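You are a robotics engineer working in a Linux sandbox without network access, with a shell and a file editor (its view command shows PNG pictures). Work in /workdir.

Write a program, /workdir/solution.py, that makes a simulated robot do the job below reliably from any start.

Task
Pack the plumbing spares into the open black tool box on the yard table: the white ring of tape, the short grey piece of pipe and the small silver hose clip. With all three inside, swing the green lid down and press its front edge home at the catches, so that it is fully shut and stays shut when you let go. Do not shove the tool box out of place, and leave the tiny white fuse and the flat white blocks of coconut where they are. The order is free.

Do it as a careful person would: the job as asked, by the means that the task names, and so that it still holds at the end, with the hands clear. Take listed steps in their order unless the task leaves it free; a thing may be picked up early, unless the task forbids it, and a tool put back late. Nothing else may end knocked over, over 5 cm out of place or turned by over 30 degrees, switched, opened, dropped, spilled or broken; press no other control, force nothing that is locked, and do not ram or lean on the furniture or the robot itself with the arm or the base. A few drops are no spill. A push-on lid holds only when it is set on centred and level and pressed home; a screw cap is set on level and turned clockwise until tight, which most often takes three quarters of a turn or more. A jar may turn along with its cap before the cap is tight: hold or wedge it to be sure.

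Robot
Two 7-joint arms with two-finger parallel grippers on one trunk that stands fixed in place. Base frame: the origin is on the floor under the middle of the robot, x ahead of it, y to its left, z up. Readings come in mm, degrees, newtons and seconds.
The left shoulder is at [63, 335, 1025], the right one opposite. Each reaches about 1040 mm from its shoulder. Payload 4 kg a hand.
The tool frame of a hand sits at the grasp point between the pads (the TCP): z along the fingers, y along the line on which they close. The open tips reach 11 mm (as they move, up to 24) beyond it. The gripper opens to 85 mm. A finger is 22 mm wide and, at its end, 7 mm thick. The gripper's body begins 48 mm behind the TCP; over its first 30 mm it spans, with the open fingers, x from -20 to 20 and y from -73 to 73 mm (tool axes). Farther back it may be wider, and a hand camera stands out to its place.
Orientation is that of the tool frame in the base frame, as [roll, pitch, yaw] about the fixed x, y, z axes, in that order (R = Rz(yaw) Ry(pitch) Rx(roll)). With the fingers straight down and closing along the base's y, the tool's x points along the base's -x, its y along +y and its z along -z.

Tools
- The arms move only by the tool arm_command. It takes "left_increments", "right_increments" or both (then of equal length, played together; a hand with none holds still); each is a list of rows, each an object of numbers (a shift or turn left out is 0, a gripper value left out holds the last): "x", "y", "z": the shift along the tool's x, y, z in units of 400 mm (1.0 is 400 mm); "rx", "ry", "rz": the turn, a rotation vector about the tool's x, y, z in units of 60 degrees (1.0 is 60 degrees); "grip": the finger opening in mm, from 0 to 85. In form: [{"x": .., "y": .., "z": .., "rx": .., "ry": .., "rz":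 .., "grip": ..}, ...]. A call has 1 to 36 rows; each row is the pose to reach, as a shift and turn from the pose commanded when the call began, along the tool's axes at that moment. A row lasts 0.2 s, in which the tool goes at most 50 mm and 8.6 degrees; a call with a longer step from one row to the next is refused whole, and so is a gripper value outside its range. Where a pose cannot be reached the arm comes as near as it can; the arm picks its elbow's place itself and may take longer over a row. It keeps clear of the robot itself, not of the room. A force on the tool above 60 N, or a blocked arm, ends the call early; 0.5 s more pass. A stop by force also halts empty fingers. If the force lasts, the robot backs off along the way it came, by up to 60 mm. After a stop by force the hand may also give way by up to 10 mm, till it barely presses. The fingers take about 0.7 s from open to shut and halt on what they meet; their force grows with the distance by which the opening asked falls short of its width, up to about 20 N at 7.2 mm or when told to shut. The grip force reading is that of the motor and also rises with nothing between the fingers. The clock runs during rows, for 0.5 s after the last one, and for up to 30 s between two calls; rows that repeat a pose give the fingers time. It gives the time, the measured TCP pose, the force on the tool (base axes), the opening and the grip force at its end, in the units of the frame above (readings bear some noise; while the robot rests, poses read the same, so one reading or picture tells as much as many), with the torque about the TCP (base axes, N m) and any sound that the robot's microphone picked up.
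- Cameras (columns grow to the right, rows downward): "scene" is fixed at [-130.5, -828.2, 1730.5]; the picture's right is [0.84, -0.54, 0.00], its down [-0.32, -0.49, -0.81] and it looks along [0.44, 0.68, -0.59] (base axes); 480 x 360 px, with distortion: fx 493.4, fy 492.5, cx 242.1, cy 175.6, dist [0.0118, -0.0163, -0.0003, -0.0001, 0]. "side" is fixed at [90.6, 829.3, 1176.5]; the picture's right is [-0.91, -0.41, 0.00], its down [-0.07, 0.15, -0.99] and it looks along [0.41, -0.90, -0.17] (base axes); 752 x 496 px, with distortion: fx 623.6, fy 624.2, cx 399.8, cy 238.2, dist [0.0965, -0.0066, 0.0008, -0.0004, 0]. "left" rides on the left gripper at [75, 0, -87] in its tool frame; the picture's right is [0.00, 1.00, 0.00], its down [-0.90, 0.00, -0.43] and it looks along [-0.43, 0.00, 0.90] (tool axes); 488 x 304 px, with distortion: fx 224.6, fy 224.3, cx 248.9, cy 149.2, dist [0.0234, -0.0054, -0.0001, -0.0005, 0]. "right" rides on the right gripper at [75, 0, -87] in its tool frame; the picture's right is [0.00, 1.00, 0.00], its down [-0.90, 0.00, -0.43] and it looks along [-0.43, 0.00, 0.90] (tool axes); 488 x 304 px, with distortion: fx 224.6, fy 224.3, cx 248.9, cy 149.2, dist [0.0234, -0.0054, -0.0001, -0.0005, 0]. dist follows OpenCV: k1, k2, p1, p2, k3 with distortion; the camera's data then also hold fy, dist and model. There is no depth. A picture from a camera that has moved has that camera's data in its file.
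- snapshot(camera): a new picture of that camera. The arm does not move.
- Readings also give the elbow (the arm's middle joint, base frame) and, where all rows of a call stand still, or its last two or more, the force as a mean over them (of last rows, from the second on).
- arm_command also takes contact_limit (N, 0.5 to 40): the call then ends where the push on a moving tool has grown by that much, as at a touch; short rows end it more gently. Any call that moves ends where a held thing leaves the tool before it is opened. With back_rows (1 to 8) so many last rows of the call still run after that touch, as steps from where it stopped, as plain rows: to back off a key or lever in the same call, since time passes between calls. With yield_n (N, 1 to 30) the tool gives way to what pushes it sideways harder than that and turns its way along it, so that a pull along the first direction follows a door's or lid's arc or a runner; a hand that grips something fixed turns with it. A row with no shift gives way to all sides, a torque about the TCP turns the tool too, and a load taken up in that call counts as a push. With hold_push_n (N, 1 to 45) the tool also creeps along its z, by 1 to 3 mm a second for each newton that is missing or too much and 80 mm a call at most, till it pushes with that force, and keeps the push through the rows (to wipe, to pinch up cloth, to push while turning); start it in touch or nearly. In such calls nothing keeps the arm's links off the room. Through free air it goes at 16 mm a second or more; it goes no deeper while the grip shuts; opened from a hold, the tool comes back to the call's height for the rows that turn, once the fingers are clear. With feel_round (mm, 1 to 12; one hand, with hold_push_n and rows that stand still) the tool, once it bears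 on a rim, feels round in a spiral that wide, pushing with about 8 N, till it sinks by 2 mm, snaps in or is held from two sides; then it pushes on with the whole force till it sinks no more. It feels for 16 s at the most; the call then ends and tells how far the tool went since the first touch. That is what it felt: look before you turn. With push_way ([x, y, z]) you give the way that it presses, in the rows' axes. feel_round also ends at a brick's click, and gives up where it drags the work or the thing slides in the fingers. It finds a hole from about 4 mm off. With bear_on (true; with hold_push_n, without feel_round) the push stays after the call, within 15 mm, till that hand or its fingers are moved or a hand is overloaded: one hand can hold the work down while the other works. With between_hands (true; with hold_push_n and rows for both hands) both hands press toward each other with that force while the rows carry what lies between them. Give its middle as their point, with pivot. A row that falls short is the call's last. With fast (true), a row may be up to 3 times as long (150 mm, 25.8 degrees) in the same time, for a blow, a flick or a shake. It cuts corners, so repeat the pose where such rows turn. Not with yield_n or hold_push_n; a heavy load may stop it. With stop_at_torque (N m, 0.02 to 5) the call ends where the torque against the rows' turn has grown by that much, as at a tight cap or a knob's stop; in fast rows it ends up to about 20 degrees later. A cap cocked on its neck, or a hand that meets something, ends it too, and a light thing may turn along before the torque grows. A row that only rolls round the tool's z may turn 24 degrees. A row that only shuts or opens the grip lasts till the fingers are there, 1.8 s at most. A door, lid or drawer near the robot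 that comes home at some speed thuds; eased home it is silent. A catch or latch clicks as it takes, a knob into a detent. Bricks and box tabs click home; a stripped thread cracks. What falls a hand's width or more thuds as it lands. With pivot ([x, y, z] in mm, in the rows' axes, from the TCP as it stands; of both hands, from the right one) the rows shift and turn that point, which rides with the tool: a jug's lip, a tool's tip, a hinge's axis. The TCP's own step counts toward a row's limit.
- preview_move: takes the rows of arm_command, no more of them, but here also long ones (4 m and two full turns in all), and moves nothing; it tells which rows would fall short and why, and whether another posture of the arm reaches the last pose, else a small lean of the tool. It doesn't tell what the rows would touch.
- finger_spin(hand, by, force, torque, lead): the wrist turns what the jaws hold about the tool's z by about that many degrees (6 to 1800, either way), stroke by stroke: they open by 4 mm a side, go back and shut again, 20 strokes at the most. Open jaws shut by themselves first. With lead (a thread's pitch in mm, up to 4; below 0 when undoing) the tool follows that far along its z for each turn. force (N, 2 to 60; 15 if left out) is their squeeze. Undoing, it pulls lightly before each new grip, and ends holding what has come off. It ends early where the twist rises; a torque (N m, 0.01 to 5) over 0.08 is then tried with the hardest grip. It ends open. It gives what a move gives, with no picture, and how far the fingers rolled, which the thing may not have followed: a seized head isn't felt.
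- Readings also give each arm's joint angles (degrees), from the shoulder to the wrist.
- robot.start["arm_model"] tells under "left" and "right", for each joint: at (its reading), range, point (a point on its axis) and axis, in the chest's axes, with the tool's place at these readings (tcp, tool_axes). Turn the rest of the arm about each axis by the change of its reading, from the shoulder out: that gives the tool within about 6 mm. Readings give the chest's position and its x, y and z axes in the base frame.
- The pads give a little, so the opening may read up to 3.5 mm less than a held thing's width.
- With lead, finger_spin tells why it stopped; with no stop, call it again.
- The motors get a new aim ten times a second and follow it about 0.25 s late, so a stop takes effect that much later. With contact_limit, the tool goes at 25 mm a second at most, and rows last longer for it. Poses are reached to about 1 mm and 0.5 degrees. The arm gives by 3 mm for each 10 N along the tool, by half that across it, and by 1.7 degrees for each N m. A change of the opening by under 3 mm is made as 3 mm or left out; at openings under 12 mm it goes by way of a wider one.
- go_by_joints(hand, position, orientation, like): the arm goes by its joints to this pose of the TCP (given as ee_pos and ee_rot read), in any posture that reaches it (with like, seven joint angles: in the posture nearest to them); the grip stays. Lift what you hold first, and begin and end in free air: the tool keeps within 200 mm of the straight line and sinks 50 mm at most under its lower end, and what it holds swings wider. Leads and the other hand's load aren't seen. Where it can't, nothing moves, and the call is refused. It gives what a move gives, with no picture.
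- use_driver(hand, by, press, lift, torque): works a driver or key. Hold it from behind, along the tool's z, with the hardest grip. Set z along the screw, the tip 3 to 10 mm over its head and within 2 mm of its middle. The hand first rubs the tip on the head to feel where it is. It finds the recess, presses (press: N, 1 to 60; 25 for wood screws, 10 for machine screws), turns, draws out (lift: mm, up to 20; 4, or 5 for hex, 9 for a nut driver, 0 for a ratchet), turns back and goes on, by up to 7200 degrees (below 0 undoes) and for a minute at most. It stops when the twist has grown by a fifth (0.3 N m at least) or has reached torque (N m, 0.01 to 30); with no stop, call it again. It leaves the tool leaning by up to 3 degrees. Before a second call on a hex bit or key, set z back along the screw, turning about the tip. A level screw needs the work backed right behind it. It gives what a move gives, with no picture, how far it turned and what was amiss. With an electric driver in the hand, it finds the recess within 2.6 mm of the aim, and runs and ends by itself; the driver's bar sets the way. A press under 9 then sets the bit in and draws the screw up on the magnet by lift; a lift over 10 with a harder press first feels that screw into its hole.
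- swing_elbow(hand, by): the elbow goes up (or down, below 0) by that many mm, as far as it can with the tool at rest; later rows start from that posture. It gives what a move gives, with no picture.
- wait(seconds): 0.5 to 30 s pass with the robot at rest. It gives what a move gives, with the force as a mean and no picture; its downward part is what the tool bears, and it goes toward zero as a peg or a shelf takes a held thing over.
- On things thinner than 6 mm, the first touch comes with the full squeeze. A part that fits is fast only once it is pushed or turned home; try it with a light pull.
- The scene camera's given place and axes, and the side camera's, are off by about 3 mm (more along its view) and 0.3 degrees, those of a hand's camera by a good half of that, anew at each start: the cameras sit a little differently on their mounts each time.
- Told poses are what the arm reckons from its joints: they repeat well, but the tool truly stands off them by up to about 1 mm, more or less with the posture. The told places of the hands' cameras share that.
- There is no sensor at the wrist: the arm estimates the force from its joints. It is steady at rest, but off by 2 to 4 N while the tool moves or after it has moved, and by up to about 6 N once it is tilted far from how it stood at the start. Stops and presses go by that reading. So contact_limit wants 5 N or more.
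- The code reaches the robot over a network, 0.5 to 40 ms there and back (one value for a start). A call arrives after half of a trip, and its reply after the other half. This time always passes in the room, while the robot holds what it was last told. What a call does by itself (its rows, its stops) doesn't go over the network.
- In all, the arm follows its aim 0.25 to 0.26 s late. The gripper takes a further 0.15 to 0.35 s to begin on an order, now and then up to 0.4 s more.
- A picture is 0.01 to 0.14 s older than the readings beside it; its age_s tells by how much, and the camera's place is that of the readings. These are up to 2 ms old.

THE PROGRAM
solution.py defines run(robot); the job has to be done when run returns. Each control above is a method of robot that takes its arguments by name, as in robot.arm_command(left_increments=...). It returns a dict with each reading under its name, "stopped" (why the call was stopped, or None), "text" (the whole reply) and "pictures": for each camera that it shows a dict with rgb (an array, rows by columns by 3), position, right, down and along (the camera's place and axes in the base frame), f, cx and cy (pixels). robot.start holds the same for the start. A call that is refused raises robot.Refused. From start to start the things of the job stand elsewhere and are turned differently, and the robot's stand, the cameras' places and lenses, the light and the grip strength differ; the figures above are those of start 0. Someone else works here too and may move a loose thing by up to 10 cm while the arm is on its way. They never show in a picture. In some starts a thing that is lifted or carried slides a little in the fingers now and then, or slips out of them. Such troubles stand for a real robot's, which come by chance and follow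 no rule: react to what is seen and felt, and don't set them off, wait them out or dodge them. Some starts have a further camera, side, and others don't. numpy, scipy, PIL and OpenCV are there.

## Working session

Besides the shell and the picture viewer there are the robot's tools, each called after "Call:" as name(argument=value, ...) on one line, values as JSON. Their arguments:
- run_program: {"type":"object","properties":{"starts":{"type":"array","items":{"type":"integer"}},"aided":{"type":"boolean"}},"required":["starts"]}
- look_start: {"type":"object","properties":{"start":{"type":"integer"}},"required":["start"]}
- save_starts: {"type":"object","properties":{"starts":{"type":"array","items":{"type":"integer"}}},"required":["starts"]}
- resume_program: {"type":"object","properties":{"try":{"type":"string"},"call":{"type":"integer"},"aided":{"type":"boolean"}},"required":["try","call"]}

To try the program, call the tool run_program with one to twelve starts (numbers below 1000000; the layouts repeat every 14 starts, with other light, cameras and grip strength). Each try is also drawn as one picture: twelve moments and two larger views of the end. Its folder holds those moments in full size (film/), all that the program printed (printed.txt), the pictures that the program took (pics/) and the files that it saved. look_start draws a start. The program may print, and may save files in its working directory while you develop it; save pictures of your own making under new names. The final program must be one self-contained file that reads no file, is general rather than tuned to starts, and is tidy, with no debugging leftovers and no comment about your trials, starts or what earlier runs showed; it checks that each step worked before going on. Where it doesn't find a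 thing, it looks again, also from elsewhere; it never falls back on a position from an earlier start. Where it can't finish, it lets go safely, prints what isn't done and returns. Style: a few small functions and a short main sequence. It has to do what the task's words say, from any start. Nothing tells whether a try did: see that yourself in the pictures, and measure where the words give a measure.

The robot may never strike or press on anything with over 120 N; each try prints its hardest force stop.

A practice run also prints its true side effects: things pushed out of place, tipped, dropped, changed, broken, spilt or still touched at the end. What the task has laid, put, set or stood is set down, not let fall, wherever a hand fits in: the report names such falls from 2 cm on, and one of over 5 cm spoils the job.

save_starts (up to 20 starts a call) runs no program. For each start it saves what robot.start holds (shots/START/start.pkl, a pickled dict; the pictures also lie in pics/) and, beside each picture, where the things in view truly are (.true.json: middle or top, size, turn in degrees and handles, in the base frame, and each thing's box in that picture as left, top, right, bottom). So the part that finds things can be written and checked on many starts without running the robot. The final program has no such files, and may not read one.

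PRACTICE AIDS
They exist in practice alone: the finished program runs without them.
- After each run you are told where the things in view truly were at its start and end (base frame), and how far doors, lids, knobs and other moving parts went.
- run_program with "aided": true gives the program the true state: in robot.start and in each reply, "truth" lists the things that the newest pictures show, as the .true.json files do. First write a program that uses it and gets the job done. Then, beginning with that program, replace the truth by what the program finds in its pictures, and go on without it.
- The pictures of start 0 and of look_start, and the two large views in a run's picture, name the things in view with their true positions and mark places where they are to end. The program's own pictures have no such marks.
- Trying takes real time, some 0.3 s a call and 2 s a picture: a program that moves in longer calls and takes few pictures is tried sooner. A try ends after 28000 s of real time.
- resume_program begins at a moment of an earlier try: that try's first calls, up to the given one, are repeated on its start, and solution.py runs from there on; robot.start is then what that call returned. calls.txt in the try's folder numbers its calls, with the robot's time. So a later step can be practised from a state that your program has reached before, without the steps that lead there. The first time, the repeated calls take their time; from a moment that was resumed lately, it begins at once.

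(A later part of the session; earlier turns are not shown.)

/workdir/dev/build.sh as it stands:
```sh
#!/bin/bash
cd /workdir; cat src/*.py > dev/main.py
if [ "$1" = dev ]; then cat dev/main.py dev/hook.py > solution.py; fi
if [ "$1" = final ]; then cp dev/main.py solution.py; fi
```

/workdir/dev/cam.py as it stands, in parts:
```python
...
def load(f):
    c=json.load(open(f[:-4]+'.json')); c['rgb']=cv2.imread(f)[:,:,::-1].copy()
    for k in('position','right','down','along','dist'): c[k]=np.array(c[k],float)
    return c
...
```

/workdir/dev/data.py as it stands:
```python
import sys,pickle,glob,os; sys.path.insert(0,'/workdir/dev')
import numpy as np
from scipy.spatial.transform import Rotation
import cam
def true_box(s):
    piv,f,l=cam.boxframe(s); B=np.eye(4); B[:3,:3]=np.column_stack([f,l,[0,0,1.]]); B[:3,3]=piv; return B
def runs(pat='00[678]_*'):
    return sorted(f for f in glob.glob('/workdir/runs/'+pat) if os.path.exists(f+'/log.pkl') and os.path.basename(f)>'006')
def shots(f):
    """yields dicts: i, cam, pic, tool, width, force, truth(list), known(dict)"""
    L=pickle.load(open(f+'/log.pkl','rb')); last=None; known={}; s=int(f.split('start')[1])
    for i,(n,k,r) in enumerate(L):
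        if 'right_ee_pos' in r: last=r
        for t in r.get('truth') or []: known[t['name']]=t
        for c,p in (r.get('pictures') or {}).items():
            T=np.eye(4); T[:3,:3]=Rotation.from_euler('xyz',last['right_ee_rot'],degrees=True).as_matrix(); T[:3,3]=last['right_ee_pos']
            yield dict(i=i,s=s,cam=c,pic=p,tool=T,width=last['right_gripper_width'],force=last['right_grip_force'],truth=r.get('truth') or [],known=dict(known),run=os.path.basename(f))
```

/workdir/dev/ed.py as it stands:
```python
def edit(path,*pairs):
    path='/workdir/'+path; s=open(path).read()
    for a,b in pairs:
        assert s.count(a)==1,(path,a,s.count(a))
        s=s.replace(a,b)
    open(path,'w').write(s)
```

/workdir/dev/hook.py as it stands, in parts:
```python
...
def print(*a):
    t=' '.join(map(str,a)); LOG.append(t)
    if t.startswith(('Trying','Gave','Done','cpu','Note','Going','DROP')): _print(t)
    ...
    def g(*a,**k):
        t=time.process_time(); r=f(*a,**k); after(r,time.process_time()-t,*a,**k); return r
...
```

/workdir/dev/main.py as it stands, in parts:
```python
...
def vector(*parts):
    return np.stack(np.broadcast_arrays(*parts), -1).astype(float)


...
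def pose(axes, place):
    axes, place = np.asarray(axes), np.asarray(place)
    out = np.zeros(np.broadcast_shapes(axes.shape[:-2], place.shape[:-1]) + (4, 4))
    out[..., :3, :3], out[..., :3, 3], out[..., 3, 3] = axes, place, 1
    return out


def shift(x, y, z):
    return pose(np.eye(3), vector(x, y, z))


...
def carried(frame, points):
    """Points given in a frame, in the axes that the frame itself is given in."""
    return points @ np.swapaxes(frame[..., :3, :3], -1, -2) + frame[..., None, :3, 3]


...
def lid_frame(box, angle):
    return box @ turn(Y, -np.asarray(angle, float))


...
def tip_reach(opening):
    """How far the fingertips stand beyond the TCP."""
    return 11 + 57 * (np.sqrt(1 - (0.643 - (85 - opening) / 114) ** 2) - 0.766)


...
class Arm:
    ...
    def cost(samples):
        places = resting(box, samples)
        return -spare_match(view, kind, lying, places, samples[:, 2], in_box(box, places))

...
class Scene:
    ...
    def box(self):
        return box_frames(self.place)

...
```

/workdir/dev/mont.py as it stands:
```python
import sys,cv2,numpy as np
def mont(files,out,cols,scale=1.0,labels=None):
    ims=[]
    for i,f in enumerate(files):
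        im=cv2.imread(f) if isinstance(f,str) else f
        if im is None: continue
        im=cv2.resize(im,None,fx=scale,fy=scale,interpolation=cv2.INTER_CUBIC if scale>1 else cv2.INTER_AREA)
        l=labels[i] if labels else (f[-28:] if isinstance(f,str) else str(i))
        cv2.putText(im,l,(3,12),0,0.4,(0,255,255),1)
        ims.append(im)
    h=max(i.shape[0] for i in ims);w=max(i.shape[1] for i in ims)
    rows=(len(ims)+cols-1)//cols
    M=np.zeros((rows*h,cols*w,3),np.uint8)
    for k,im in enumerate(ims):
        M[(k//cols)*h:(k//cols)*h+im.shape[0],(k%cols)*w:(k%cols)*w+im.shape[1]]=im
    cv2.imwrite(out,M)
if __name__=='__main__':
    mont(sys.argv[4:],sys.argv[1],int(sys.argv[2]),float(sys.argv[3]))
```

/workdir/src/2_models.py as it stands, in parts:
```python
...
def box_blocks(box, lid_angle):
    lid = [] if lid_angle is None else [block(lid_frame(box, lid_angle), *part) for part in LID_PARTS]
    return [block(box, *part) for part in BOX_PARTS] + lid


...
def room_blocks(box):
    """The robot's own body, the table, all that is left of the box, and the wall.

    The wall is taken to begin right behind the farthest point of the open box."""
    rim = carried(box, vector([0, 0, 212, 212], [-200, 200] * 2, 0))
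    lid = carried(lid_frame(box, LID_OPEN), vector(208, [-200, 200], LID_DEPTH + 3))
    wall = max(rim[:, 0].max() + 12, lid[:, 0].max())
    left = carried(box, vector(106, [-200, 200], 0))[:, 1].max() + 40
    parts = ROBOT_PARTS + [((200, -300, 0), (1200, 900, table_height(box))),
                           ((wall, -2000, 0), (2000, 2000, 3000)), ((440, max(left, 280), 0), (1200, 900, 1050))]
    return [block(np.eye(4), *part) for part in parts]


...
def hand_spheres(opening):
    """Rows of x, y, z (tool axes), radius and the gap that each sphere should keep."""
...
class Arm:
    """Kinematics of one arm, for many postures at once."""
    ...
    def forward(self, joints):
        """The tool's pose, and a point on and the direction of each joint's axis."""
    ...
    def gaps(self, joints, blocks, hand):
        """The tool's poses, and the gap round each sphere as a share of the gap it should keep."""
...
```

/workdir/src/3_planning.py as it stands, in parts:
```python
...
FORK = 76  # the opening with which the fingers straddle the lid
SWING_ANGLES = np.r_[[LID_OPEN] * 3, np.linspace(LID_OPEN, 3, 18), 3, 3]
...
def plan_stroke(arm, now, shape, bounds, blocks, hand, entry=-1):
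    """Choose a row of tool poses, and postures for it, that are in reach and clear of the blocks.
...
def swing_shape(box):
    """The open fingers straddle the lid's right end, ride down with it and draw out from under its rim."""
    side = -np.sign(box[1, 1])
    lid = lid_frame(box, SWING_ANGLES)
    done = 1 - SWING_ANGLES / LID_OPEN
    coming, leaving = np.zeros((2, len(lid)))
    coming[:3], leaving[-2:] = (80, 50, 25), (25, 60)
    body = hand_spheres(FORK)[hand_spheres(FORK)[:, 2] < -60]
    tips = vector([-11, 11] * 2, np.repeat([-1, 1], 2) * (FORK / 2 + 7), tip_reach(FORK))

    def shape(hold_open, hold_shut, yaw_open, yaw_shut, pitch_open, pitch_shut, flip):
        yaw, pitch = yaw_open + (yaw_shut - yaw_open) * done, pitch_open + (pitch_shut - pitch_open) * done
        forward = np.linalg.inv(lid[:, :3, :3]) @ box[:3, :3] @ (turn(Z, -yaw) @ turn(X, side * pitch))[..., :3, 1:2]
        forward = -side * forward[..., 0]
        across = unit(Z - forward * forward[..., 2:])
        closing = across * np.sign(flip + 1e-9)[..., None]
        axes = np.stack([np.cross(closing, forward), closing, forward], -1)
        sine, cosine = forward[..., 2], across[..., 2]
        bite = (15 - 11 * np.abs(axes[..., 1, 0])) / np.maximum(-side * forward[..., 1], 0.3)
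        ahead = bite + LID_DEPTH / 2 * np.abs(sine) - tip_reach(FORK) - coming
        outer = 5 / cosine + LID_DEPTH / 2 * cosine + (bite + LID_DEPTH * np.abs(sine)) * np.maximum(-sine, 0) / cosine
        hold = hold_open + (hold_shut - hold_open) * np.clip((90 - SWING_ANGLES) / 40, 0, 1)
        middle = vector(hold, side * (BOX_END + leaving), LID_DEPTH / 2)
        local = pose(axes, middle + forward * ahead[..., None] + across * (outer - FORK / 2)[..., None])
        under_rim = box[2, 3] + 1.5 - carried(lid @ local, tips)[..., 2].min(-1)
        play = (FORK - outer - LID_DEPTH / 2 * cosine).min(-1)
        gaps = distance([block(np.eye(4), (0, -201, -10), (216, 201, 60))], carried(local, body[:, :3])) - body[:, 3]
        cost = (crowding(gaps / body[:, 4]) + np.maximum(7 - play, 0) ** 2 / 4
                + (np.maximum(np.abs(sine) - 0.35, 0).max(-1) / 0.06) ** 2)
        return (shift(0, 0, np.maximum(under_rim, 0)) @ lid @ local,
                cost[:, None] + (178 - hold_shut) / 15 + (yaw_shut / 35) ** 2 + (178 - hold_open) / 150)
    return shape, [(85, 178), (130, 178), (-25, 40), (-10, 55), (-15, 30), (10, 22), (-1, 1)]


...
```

Call:
resume_program(try="017_start55", call=183, aided=true)

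```text
start 55: the program ran to its end; ended at 359 s after 35 calls; force stops 0; side effects: none; picture: runs/019_start55/film.png
truly, at the start (base frame, mm): tape roll middle [409.0, -66.0, 726.0], turned 26.0 degrees; tool box middle [670.0, 193.0, 781.0], turned -90.0 degrees; pipe socket middle [505.0, 137.0, 735.0], turned 21.0 degrees; hose clip middle [454.0, 143.0, 724.0], turned -116.0 degrees; tool box lid middle [844.0, 193.0, 937.0], turned to 105.0 degrees (shut 0.0, open 105.0); grating roller middle [605.0, 500.0, 905.0], turned to 0.0 degrees (shut 0.0, open 360.0); coconut piece middle [400.0, 243.0, 728.0], turned 167.0 degrees; coconut piece middle [400.0, 313.0, 728.0], turned -167.0 degrees; coconut piece middle [480.0, 243.0, 728.0], turned -164.0 degrees
truly, at the end (base frame, mm): tape roll middle [724.0, 249.0, 730.0], turned 43.0 degrees; tool box middle [664.0, 202.0, 781.0], turned -90.0 degrees; pipe socket middle [691.0, 118.0, 737.0], turned -76.0 degrees; hose clip middle [684.0, 187.0, 728.0], turned -129.0 degrees; tool box lid middle [839.0, 202.0, 937.0], turned to 105.0 degrees (shut 0.0, open 105.0); coconut piece middle [480.0, 243.0, 728.0], turned -164.0 degrees; coconut piece middle [400.0, 243.0, 728.0], turned 167.0 degrees; coconut piece middle [480.0, 313.0, 728.0], turned -173.0 degrees; coconut piece middle [400.0, 313.0, 728.0], turned -167.0 degrees; grating roller middle [605.0, 500.0, 905.0], turned to 0.0 degrees (shut 0.0, open 360.0)
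truly, parts that move: tool box lid turns from 0 (shut) to 105 (open) degrees: 105 at the start, 84.7 to 105 on the way, 105 at the end; grating roller turns from 0 (shut) to 360 (open) degrees: 0 at the start, 0 to 0 on the way, 0 at the end
0 [820.8, -1.7, 970.4] [-2.3, 1.5, -1.1]  [669.0, 193.0, 781.0] 105.0
2 [807.4, -0.7, 973.0] [1.3, 1.5, -2.8]  [668.0, 195.0, 781.0] 105.0
4 [791.9, 0.3, 979.6] [0.2, 1.9, -1.0]  [667.0, 198.0, 781.0] 101.4
6 [776.6, -2.1, 986.5] [1.2, 0.5, -4.6]  [667.0, 199.0, 781.0] 98.3
8 [758.0, -3.1, 993.1] [-0.2, 2.2, -2.0]  [666.0, 200.0, 781.0] 94.1
10 [741.8, -5.2, 997.9] [-1.5, 2.7, -0.9]  [666.0, 201.0, 782.0] 90.5
12 [721.5, -7.3, 998.1] [-1.5, 2.2, -1.3]  [665.0, 202.0, 781.0] 84.7
14 [700.3, -6.4, 998.9] [-1.0, 5.9, 1.5]  [664.0, 202.0, 781.0] 105.0
16 [681.3, -10.5, 996.4] [-2.3, 4.6, -0.3]  [664.0, 202.0, 781.0] 105.0
18 [664.4, -13.3, 986.3] [-2.4, 3.2, -0.1]  [664.0, 202.0, 781.0] 105.0
20 [651.3, -10.9, 973.5] [-1.7, 4.5, 1.2]  [664.0, 202.0, 781.0] 105.0
22 [638.8, -10.3, 960.4] [0.5, 3.4, 1.9]  [664.0, 202.0, 781.0] 105.0
24 [629.2, -7.9, 948.6] [-2.7, 2.7, 2.6]  [664.0, 202.0, 781.0] 105.0
26 [618.8, -6.4, 931.1] [-1.1, 2.8, 1.3]  [664.0, 202.0, 781.0] 105.0
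28 [611.1, -4.9, 916.5] [-1.1, 4.4, -0.1]  [664.0, 202.0, 781.0] 105.0
30 [604.9, -2.3, 899.6] [-2.8, 5.2, 2.4]  [664.0, 202.0, 781.0] 105.0
32 [599.5, -0.1, 893.1] [0.0, 2.8, 1.0]  [664.0, 202.0, 781.0] 105.0
```

```bash
cd /workdir/dev; cat > t_fork3.py <<'E'
from t_sp import *
import pickle
np.set_printoptions(precision=0,suppress=True,linewidth=220)
for f in ['017_start55','013_start13','013_start10','013_start26','017_start52','017_start57','012_start1']:
    L=pickle.load(open('/workdir/runs/'+f+'/log.pkl','rb')); s=int(f.split('start')[1]); box=true_box(s%14)
    i=[i for i,(n,k,r) in enumerate(L) if k.get('contact_limit')==8][-1]; r=L[i][2]; rows=L[i+1][1]['right_increments']
    T0=pose(Rotation.from_euler('xyz',r['right_ee_rot'],degrees=True).as_matrix(),r['right_ee_pos'])
    P=np.array([T0]+[T0@pose(Rotation.from_rotvec(np.array([r['rx'],r['ry'],r['rz']])*60,degrees=True).as_matrix(),np.array([r['x'],r['y'],r['z']])*400) for r in rows])[::2][:12]
    loc=np.linalg.inv(box)@P; sg=np.sign(loc[0,0,1])*-1
    tips=carried(loc,vector([-11,11],sg*38,tip_reach(76))); mid=tips.mean(1)
    ang=np.degrees(np.arctan2(mid[:,2],mid[:,0])-np.arcsin(55/np.hypot(mid[:,0],mid[:,2])))
    ll=np.linalg.inv(lid_frame(np.eye(4),ang))@loc
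    print(f,'grip',L[i][2]['right_gripper_width'],'F',r['right_ft_force'],r['right_moment']); print('  ang ',ang); print('  bite',200-np.abs(tips[:,0,1]),200-np.abs(tips[:,1,1])); print('  hold',np.sqrt(mid[:,0]**2+mid[:,2]**2-55**2),'sine',100*ll[:,2,2])
E
python t_fork3.py
```

```text
017_start55 grip 76.0 F [-2.4, 1.6, 0.5] [-0.03, -0.09, 0.06]
  ang  [109. 103.  97.  91.  84.  78.  72.  65.  59.  53.  46.  40.]
  bite [10.  9.  9.  9.  8.  7.  6.  6.  6.  5.  6.  9.] [ 7.  8.  9. 10. 10. 10. 10. 10. 11. 11. 11. 14.]
  hold [136. 136. 135. 137. 143. 150. 156. 162. 169. 175. 176. 176.] sine [33. 33. 32. 31. 28. 25. 21. 16. 11.  6.  1. -5.]
013_start13 grip 76.4 F [0.9, 1.0, -1.1] [-0.1, 0.13, -0.14]
  ang  [111.  98.  91.  85.  78.  72.  65.  59.  53.  47.  41.  35.]
  bite [ 5.  5.  5.  5.  5.  5.  5.  7.  9. 12. 15. 18.] [13. 14. 14. 14. 14. 14. 15. 16. 18. 21. 23. 26.]
  hold [101. 100. 105. 116. 127. 138. 149. 161. 171. 172. 172. 171.] sine [ 38.  29.  25.  20.  15.  10.   4.  -0.  -5. -10. -14. -18.]
013_start10 grip 75.8 F [0.0, -1.6, 0.6] [-0.38, 0.17, 0.43]
  ang  [109. 103.  97.  91.  85.  79.  72.  66.  60.  53.  47.  41.]
  bite [ 4.  5.  6.  8.  8.  8.  9.  9.  9.  9. 10. 10.] [9. 8. 8. 8. 8. 7. 6. 6. 6. 5. 6. 6.]
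  hold [143. 143. 143. 145. 150. 155. 160. 165. 171. 176. 177. 177.] sine [33. 34. 33. 32. 30. 28. 25. 21. 16. 12.  7.  2.]
013_start26 grip 76.0 F [-3.0, -1.0, -4.5] [0.74, -0.38, -0.16]
  ang  [107. 101.  95.  89.  83.  77.  71.  65.  58.  52.  46.  40.]
  bite [ 1.  3.  4.  6.  7.  9.  9.  9. 10. 10. 11. 11.] [8. 8. 8. 8. 8. 8. 8. 7. 7. 6. 7. 7.]
  hold [145. 144. 144. 147. 152. 157. 162. 168. 173. 178. 179. 179.] sine [32. 34. 34. 34. 33. 30. 27. 23. 18. 13.  7.  1.]
017_start52 grip 76.3 F [1.0, 0.3, -1.2] [0.06, -0.28, 0.23]
  ang  [109. 103.  97.  91.  84.  78.  71.  65.  59.  52.  46.  40.]
  bite [15. 15. 16. 16. 16. 16. 17. 17. 17. 20. 23. 26.] [12. 12. 11. 11. 10. 10. 10. 10. 11. 14. 17. 20.]
  hold [120. 120. 119. 122. 131. 139. 148. 156. 165. 173. 174. 174.] sine [ 35.  32.  29.  25.  20.  16.  11.   6.   0.  -4.  -9. -14.]
017_start57 grip 76.4 F [4.6, -1.8, -3.1] [0.0, 0.15, 1.05]
  ang  [109. 103.  97.  91.  85.  79.  73.  66.  60.  54.  47.  41.]
  bite [ 7.  8.  9. 11. 12. 13. 14. 14. 14. 15. 15. 15.] [14. 14. 14. 14. 14. 14. 14. 13. 12. 12. 12. 12.]
  hold [147. 146. 146. 148. 153. 158. 163. 167. 172. 177. 178. 177.] sine [29. 31. 32. 32. 32. 30. 28. 25. 21. 17. 13.  8.]
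012_start1 grip 76.5 F [1.4, -0.1, -2.7] [0.3, -0.58, 0.13]
  ang  [107. 101.  95.  89.  83.  77.  71.  65.  58.  52.  46.  40.]
  bite [ 7.  9. 11. 12. 14. 16. 16. 16. 16. 17. 17. 18.] [16. 15. 15. 15. 15. 16. 15. 14. 13. 13. 13. 14.]
  hold [150. 149. 149. 151. 156. 160. 164. 169. 173. 178. 179. 179.] sine [31. 33. 34. 34. 33. 31. 27. 23. 18. 12.  6. -1.]
```

```bash
cd /workdir/dev; python - <<'E'
from ed import edit
edit('src/3_planning.py',
("pitch_open, pitch_shut, flip):","pitch_open, pitch_shut, depth, flip):"),
("        bite = (15 - 11 * np.abs(axes[..., 1, 0])) / np.maximum(-side * forward[..., 1], 0.3)\n",
 "        bite = 17 + (depth - 17) * np.clip((SWING_ANGLES - 10) / 45, 0, 1) - 11 * np.abs(axes[..., 1, 0])\n        bite /= np.maximum(-side * forward[..., 1], 0.3)\n"),
("np.clip((90 - SWING_ANGLES) / 40, 0, 1)","np.clip((75 - SWING_ANGLES) / 45, 0, 1)"),
('''        return (shift(0, 0, np.maximum(under_rim, 0)) @ lid @ local,
                cost[:, None] + (178 - hold_shut) / 15 + (yaw_shut / 35) ** 2 + (178 - hold_open) / 150)
''','''        liking = (178 - hold_shut) / 15 + (yaw_shut / 35) ** 2 + ((178 - hold_open) / 80) ** 2 + ((34 - depth) / 8) ** 2
        return shift(0, 0, np.maximum(under_rim, 0)) @ lid @ local, cost[:, None] + liking
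'''),
("(10, 22), (-1, 1)]","(10, 22), (22, 34), (-1, 1)]"),
("coming[:3], leaving[-2:] = (80, 50, 25), (25, 60)","coming[:3], leaving[-2:] = (90, 60, 30), (25, 60)"))
edit('src/2_models.py',("LID_DEPTH + 3))","LID_DEPTH - 1))"))
E
bash build.sh none; cat > t_swing.py <<'E'
from t_sp import *
import pickle,main
np.set_printoptions(precision=0,suppress=True,linewidth=220)
for s in map(int,sys.argv[1:]):
    d=pickle.load(open(f'/workdir/shots/{s}/start.pkl','rb')); arm=Arm(d,'right'); now=np.array([29, 68, 15, 16, -24, 99, 114.]); box=true_box(s)
    B=room_blocks(box)+box_blocks(box,None); H=hand_spheres(FORK); t=time.process_time()
    try: w=plan_stroke(arm,now,*swing_shape(box),B,H,0)
    except Trouble: print(s,'FAIL'); continue
    loc=np.linalg.inv(lid_frame(box,SWING_ANGLES))@w.poses; sg=np.sign(loc[3,2,1]); side=-np.sign(box[1,1]); I=[3,7,11,15,18,20]
    o=carried(loc,vector([-11,11],sg*38,tip_reach(76))); n=carried(loc,vector([-11,11],-sg*38,tip_reach(76)))
    far=(carried(w.poses,H[:,:3])[...,0]+H[:,3]).max(); _,g=arm.gaps(w.joints,B,H)
    print(s,'far ' if box[0,0]<0 else 'near','c%.1f %.0fs'%(w.cost,time.process_time()-t),'hold',o[[3,20],:,0].mean(-1),'outer',(200-side*o[I,:,1]).max(-1),'inner',(200-side*n[I,:,1]).max(-1),'sine',100*loc[I,2,2],'xmax %.0f gap %.2f'%(far,g.min()),'z',(o[20,:,2].min(),n[20,:,2].max())[0].round(),flush=True)
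E
export OMP_NUM_THREADS=1; (python t_swing.py 1 6 10 11 12 13 8 > /tmp/a & python t_swing.py 0 2 3 4 5 7 9 > /tmp/b; wait); cat /tmp/a /tmp/b
```

```text
1 far  c2.2 3s hold [ 97. 173.] outer [31. 31. 32. 26. 29. 33.] inner [57. 55. 45. 25. 17. 15.] sine [ 34.  32.  18.  -2. -16. -25.] xmax 896 gap 0.69 z 73.0
6 far  c0.9 1s hold [168. 177.] outer [32. 33. 33. 33. 34. 36.] inner [51. 46. 36. 24. 17. 15.] sine [ 25.  18.   4. -12. -23. -28.] xmax 861 gap 0.70 z 73.0
10 far  c2.1 5s hold [ 99. 177.] outer [30. 30. 31. 28. 30. 33.] inner [56. 52. 41. 24. 17. 15.] sine [ 35.  29.  14.  -5. -18. -24.] xmax 928 gap 0.68 z 73.0
11 far  c0.8 1s hold [173. 177.] outer [37. 39. 43. 40. 38. 39.] inner [33. 32. 32. 23. 17. 15.] sine [ -5.  -9. -15. -23. -28. -31.] xmax 828 gap 0.72 z 72.0
12 far  c2.0 3s hold [106. 179.] outer [30. 29. 30. 27. 31. 34.] inner [52. 53. 43. 24. 16. 15.] sine [ 32.  31.  17.  -4. -19. -26.] xmax 892 gap 0.69 z 73.0
13 far  c2.0 3s hold [105. 179.] outer [30. 30. 31. 30. 35. 39.] inner [53. 53. 42. 23. 16. 15.] sine [ 31.  30.  14.  -9. -24. -32.] xmax 878 gap 0.72 z 71.0
8 near c3.8 9s hold [183. 171.] outer [40. 43. 47. 42. 33. 27.] inner [29. 29. 29. 22. 16. 15.] sine [-15. -18. -25. -28. -25. -19.] xmax 938 gap 0.63 z 75.0
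0 near c1.1 1s hold [177. 188.] outer [33. 33. 36. 39. 38. 37.] inner [47. 43. 34. 24. 17. 15.] sine [ 18.  13.  -3. -20. -29. -31.] xmax 782 gap 0.71 z 72.0
2 near c1.0 1s hold [179. 188.] outer [33. 33. 36. 40. 38. 37.] inner [49. 44. 33. 24. 17. 15.] sine [ 22.  14.  -4. -21. -29. -30.] xmax 773 gap 0.71 z 72.0
3 near c0.9 1s hold [173. 179.] outer [32. 33. 34. 33. 33. 35.] inner [55. 50. 38. 24. 17. 15.] sine [ 30.  22.   6. -12. -22. -26.] xmax 839 gap 0.70 z 73.0
4 near c4.1 9s hold [185. 160.] outer [42. 44. 48. 42. 32. 27.] inner [31. 31. 31. 23. 17. 15.] sine [-15. -17. -23. -26. -24. -19.] xmax 860 gap 0.57 z 76.0
5 near c0.8 1s hold [152. 178.] outer [30. 31. 38. 38. 33. 31.] inner [50. 36. 30. 22. 16. 15.] sine [ 30.   7. -11. -21. -23. -21.] xmax 733 gap 0.67 z 74.0
7 near c1.2 2s hold [177. 188.] outer [32. 33. 38. 40. 36. 32.] inner [54. 43. 33. 24. 17. 15.] sine [ 28.  13.  -7. -22. -26. -24.] xmax 812 gap 0.63 z 73.0
9 near c0.6 1s hold [170. 179.] outer [31. 32. 37. 38. 35. 33.] inner [55. 41. 32. 23. 16. 15.] sine [ 32.  12.  -7. -20. -25. -25.] xmax 871 gap 0.69 z 73.0
```

```bash
cd /workdir/dev; python - <<'E'
from t_sp import *
ims=[];lab=[]
for x in shots('/workdir/runs/017_start56'):
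    if x['i'] in(113,119,145,158):
        ims.append(x['pic']['rgb'][...,::-1].copy()); lab.append(str(x['i'])); print(x['tool'].round(2)[:3],x['pic']['position'])
mont(ims,'/workdir/view/a.png',2,1.5,lab)
E
```

```text
[[ -0.96   0.02   0.28 412.9 ]
 [  0.03   1.     0.02  28.6 ]
 [ -0.28   0.03  -0.96 914.6 ]] [316.7  27.4 978.4]
[[ -0.8    0.04   0.59 414.8 ]
 [  0.03   1.    -0.02  -4.4 ]
 [ -0.59   0.    -0.8  841.3 ]] [302.6  -1.1 867.7]
[[ -0.8  -0.    0.6 416.3]
 [ -0.    1.    0.   -9.4]
 [ -0.6   0.   -0.8 841.3]] [303.7 -10.8 867.4]
[[ -0.8   -0.02   0.6  413.  ]
 [ -0.01   1.     0.01 -10.7 ]
 [ -0.6   -0.    -0.8  841.3 ]] [300.8 -13.4 867.1]
```

View /workdir/view/a.png

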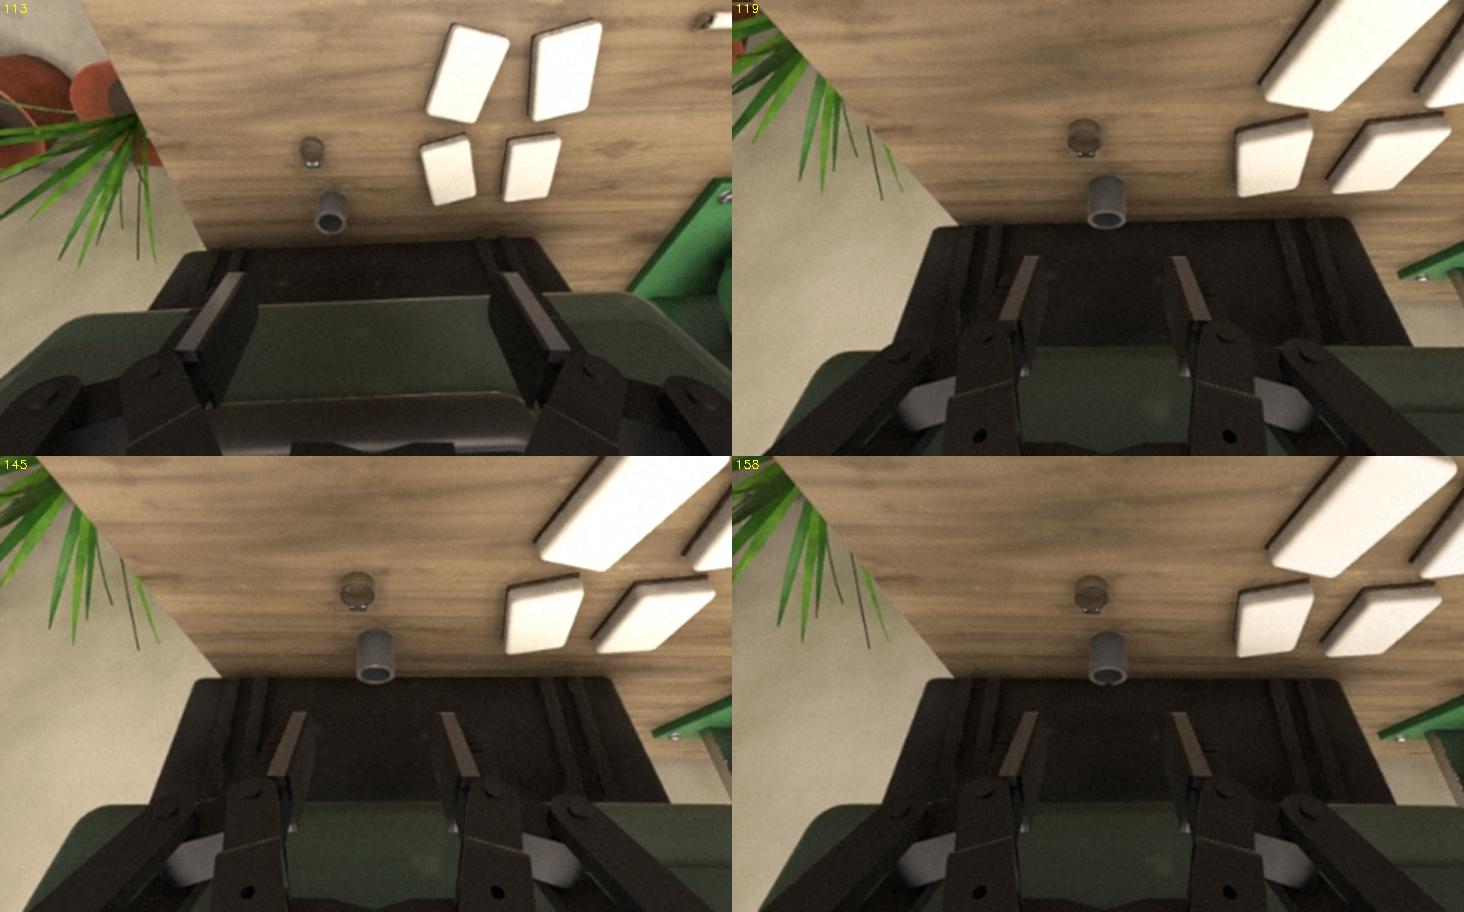

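```bash
cd /workdir && ls && wc -l src/* && cat src/1_geometry.py src/2_models.py
```

```text
dev
pics
runs
shots
solution.py
src
start0
view
   81 src/1_geometry.py
  125 src/2_models.py
  201 src/3_planning.py
   90 src/4_vision.py
  194 src/5_spares.py
   90 src/6_driver.py
  275 src/7_job.py
 1056 total
"""Pack the tape, the pipe and the hose clip into the tool box, then shut its lid.

The right arm does the work. The box is found by fitting its shape to the pictures, the
spares by matching their outlines on the table. Every move is planned against a model of
the arm and of what was seen. Units: mm, degrees, newtons; poses are 4 x 4 matrices.
"""
from collections import namedtuple

import cv2
import numpy as np
from scipy.spatial import KDTree
from scipy.spatial.transform import Rotation

X, Y, Z = np.eye(3)
RNG = np.random.default_rng(0)


class Trouble(Exception):
    """A step did not work."""


# ---------------------------------------------------------------- geometry

def vector(*parts):
    return np.stack(np.broadcast_arrays(*parts), -1).astype(float)


def unit(v):
    return v / np.linalg.norm(v, axis=-1, keepdims=True)


def pose(axes, place):
    axes, place = np.asarray(axes), np.asarray(place)
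    out = np.zeros(np.broadcast_shapes(axes.shape[:-2], place.shape[:-1]) + (4, 4))
    out[..., :3, :3], out[..., :3, 3], out[..., 3, 3] = axes, place, 1
    return out


def shift(x, y, z):
    return pose(np.eye(3), vector(x, y, z))


def turn(axis, degrees):
    angle = np.radians(degrees)[..., None, None]
    cross = np.cross(np.eye(3), axis)
    return pose(np.eye(3) + np.sin(angle) * cross + (1 - np.cos(angle)) * (cross @ cross), np.zeros(3))


def carried(frame, points):
    """Points given in a frame, in the axes that the frame itself is given in."""
    return points @ np.swapaxes(frame[..., :3, :3], -1, -2) + frame[..., None, :3, 3]


def block(frame, low, high):
    low, high = np.array(low, float), np.array(high, float)
    return np.linalg.inv(frame @ shift(*(low + high) / 2)).astype(np.float32), np.float32((high - low) / 2)


def distance(blocks, points):
    """Signed distance from each point to the nearest block."""
    flat = np.float32(points.reshape(-1, 3).T)
    nearest = np.full(flat.shape[1], 1e4, np.float32)
    for inverse, half in blocks:
        out = np.abs(inverse[:3, :3] @ flat + inverse[:3, 3:]) - half[:, None]
        inside = np.minimum(out.max(0), 0)
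        nearest = np.minimum(nearest, np.sqrt((np.maximum(out, 0) ** 2).sum(0)) + inside)
    return nearest.reshape(points.shape[:-1])


def evolve(cost, samples, spread, rounds, size=160, keep=12):
    """Improve the best samples by random changes. The cost may correct its samples in place."""
    costs = cost(samples)
    for step in range(rounds):
        best = np.argsort(costs)[:keep]
        young = samples[RNG.choice(best, size)]
        young += RNG.normal(size=young.shape) * spread * RNG.random((size, 1)) * (1 - step / rounds / 1.5)
        costs = np.r_[costs[best], cost(young)]
        samples = np.r_[samples[best], young]
    return samples[np.argmin(costs)], costs.min()


# ---------------------------------------------------------------- the box and the arm

Kind = namedtuple("Kind", "name radius bore height")
TAPE = Kind("tape", 24, 12, 12)
PIPE = Kind("pipe", 14, 10.5, 30)
CLIP = Kind("hose clip", 10.5, 9.5, 9)
SPARES = TAPE, PIPE, CLIP

# The box's frame lies in the middle of its hinge: x toward the catches, z up.
BOX_HEIGHT, BOX_FRONT, BOX_END, BOX_FLOOR = 124, 206, 200, -120
LID_DEPTH, LID_OPEN, CATCH = 55, 105, 112
BOX_PARTS = [((1, -200, -124), (14, 200, -1)), ((198, -200, -124), (211, 200, -1)),
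             ((6, -200, -124), (206, -190, -1)), ((6, 190, -124), (206, 200, -1)),
             ((6, -200, -124), (206, 200, BOX_FLOOR)), ((206, -140, -30), (217, 140, -1))]
LID_PARTS = [((4, -201, 47), (208, 201, 56)), ((4, -201, 0), (12, 201, 56)), ((200, -201, 0), (208, 201, 56)),
             ((4, -201, 0), (208, -193, 56)), ((4, 193, 0), (208, 201, 56)),
             ((96, -82, 56), (116, 82, 86)), ((206, -135, -14), (216, 135, 26))]
ROBOT_PARTS = [((-80, -460, 0), (170, 460, 745)), ((10, -380, 0), (110, -280, 1070)),
               ((-80, -40, 0), (30, 40, 2000)), ((-200, -150, 1560), (200, 150, 2000)),
               ((-200, 330, 0), (1200, 900, 2000))]


def lid_frame(box, angle):
    return box @ turn(Y, -np.asarray(angle, float))


def box_blocks(box, lid_angle):
    lid = [] if lid_angle is None else [block(lid_frame(box, lid_angle), *part) for part in LID_PARTS]
    return [block(box, *part) for part in BOX_PARTS] + lid


def table_height(box):
    return box[2, 3] - BOX_HEIGHT


def room_blocks(box):
    """The robot's own body, the table, all that is left of the box, and the wall.

    The wall is taken to begin right behind the farthest point of the open box."""
    rim = carried(box, vector([0, 0, 212, 212], [-200, 200] * 2, 0))
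    lid = carried(lid_frame(box, LID_OPEN), vector(208, [-200, 200], LID_DEPTH - 1))
    wall = max(rim[:, 0].max() + 12, lid[:, 0].max())
    left = carried(box, vector(106, [-200, 200], 0))[:, 1].max() + 40
    parts = ROBOT_PARTS + [((200, -300, 0), (1200, 900, table_height(box))),
                           ((wall, -2000, 0), (2000, 2000, 3000)), ((440, max(left, 280), 0), (1200, 900, 1050))]
    return [block(np.eye(4), *part) for part in parts]


def tip_reach(opening):
    """How far the fingertips stand beyond the TCP."""
    return 11 + 57 * (np.sqrt(1 - (0.643 - (85 - opening) / 114) ** 2) - 0.766)


def hand_spheres(opening):
    """Rows of x, y, z (tool axes), radius and the gap that each sphere should keep."""
    half, tip = opening / 2, tip_reach(opening)
    side = [(x, half + 3.5, tip - back, 3.5, 5) for x in (-7.5, 7.5) for back in (3.5, 14, 25)]
    side += [(x, half + 10, tip - 42, 11, 7) for x in (-6, 6)]
    side += [(0, 22 + 0.35 * opening, -46, 17, 9), (0, 44 + 0.14 * opening, -66, 19, 10),
             (0, 20, -72, 22, 10), (0, 28, -92, 24, 12), (62, 26, -155, 22, 14)]
    middle = [(0, 0, -112, 40, 14), (0, 0, -150, 41, 14), (0, 0, -185, 40, 16), (0, 0, -220, 39, 18),
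              (0, 0, -260, 40, 18), (-42, 0, -105, 20, 12), (80, 0, -97, 19, 12), (62, 0, -155, 22, 14)]
    return np.r_[side, np.multiply(side, (1, -1, 1, 1, 1)), middle]


class Arm:
    """Kinematics of one arm, for many postures at once."""

    # Spheres round the links: two joints, how far between them, offset along the second's axis, radius.
    LINKS = np.array([(1, 3, 0.4, 0, 50), (1, 3, 0.6, 0, 50), (1, 3, 0.8, 0, 52), (1, 3, 1, 25, 52),
                      (1, 3, 1, -25, 52), (3, 5, 0.2, 0, 50), (3, 5, 0.35, 0, 46), (3, 5, 0.5, 0, 42),
                      (3, 5, 0.65, 0, 40), (3, 5, 0.82, 0, 42), (3, 5, 1, 18, 42), (3, 5, 1, -18, 42)])

    def __init__(self, start, side):
        model = start["arm_model"][side]
        chest = pose(np.transpose(start["chest axes"]), start["chest position"])
        self.zero = np.array(model["at"])
        self.low, self.high = np.transpose(model["range"])
        self.high[1] = min(self.high[1], 100)  # keeps the elbow up, over the furniture
        self.points = carried(chest, np.array(model["point"]))
        self.axes = unit(np.array(model["axis"]) @ chest[:3, :3].T)
        self.tool = chest @ pose(np.transpose(model["tool_axes"]), model["tcp"])

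    def forward(self, joints):
        """The tool's pose, and a point on and the direction of each joint's axis."""
        frame, points, axes = np.eye(4), [], []
        for i, (point, axis) in enumerate(zip(self.points, self.axes)):
            link = turn(axis, joints[..., i] - self.zero[i])
            link[..., :3, 3] = point - link[..., :3, :3] @ point
            frame = frame @ link
            points.append(frame[..., :3, :3] @ point + frame[..., :3, 3])
            axes.append(frame[..., :3, :3] @ axis)
        return frame @ self.tool, np.stack(points, -2), np.stack(axes, -2)

    def solve(self, joints, goal, steps):
        """Move toward the goal by the least joint motion, as the robot does."""
        for _ in range(steps):
            tool, points, axes = self.forward(joints)
            twist = np.cross(tool[..., :3, :3], goal[..., :3, :3], axis=-2).sum(-1) / 2
            error = np.concatenate([(goal - tool)[..., :3, 3] / 400, twist], -1)
            jac = np.concatenate([np.cross(axes, (tool[..., None, :3, 3] - points) / 400), axes], -1)
            gram = np.swapaxes(jac, -1, -2) @ jac + 1e-4 * np.eye(6)
            step = np.degrees(jac @ np.linalg.solve(gram, error[..., None]))[..., 0]
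            step /= np.maximum(1, np.abs(step).max(-1, keepdims=True) / 30)
            joints = np.clip(joints + step, self.low, self.high)
        return joints

    def follow(self, joints, poses, steps):
        """The postures along rows of poses, beginning near the given ones."""
        track = [self.solve(joints, poses[:, 0], steps)]
        for i in range(1, poses.shape[1]):
            track.append(self.solve(track[-1], poses[:, i], 2))
        return np.stack(track, 1)

    def gaps(self, joints, blocks, hand):
        """The tool's poses, and the gap round each sphere as a share of the gap it should keep."""
        tool, points, axes = self.forward(joints)
        first, second = self.LINKS[:, :2].T.astype(int)
        along, aside = self.LINKS[:, 2:3], self.LINKS[:, 3:4]
        links = points[..., first, :] * (1 - along) + points[..., second, :] * along + axes[..., second, :] * aside
        centres = np.concatenate([carried(tool, hand[:, :3]), links], -2)
        radii, wanted = np.r_[hand[:, 3], self.LINKS[:, 4]], np.r_[hand[:, 4], np.full(len(along), 22)]
        return tool, (distance(blocks, centres) - radii) / wanted
```

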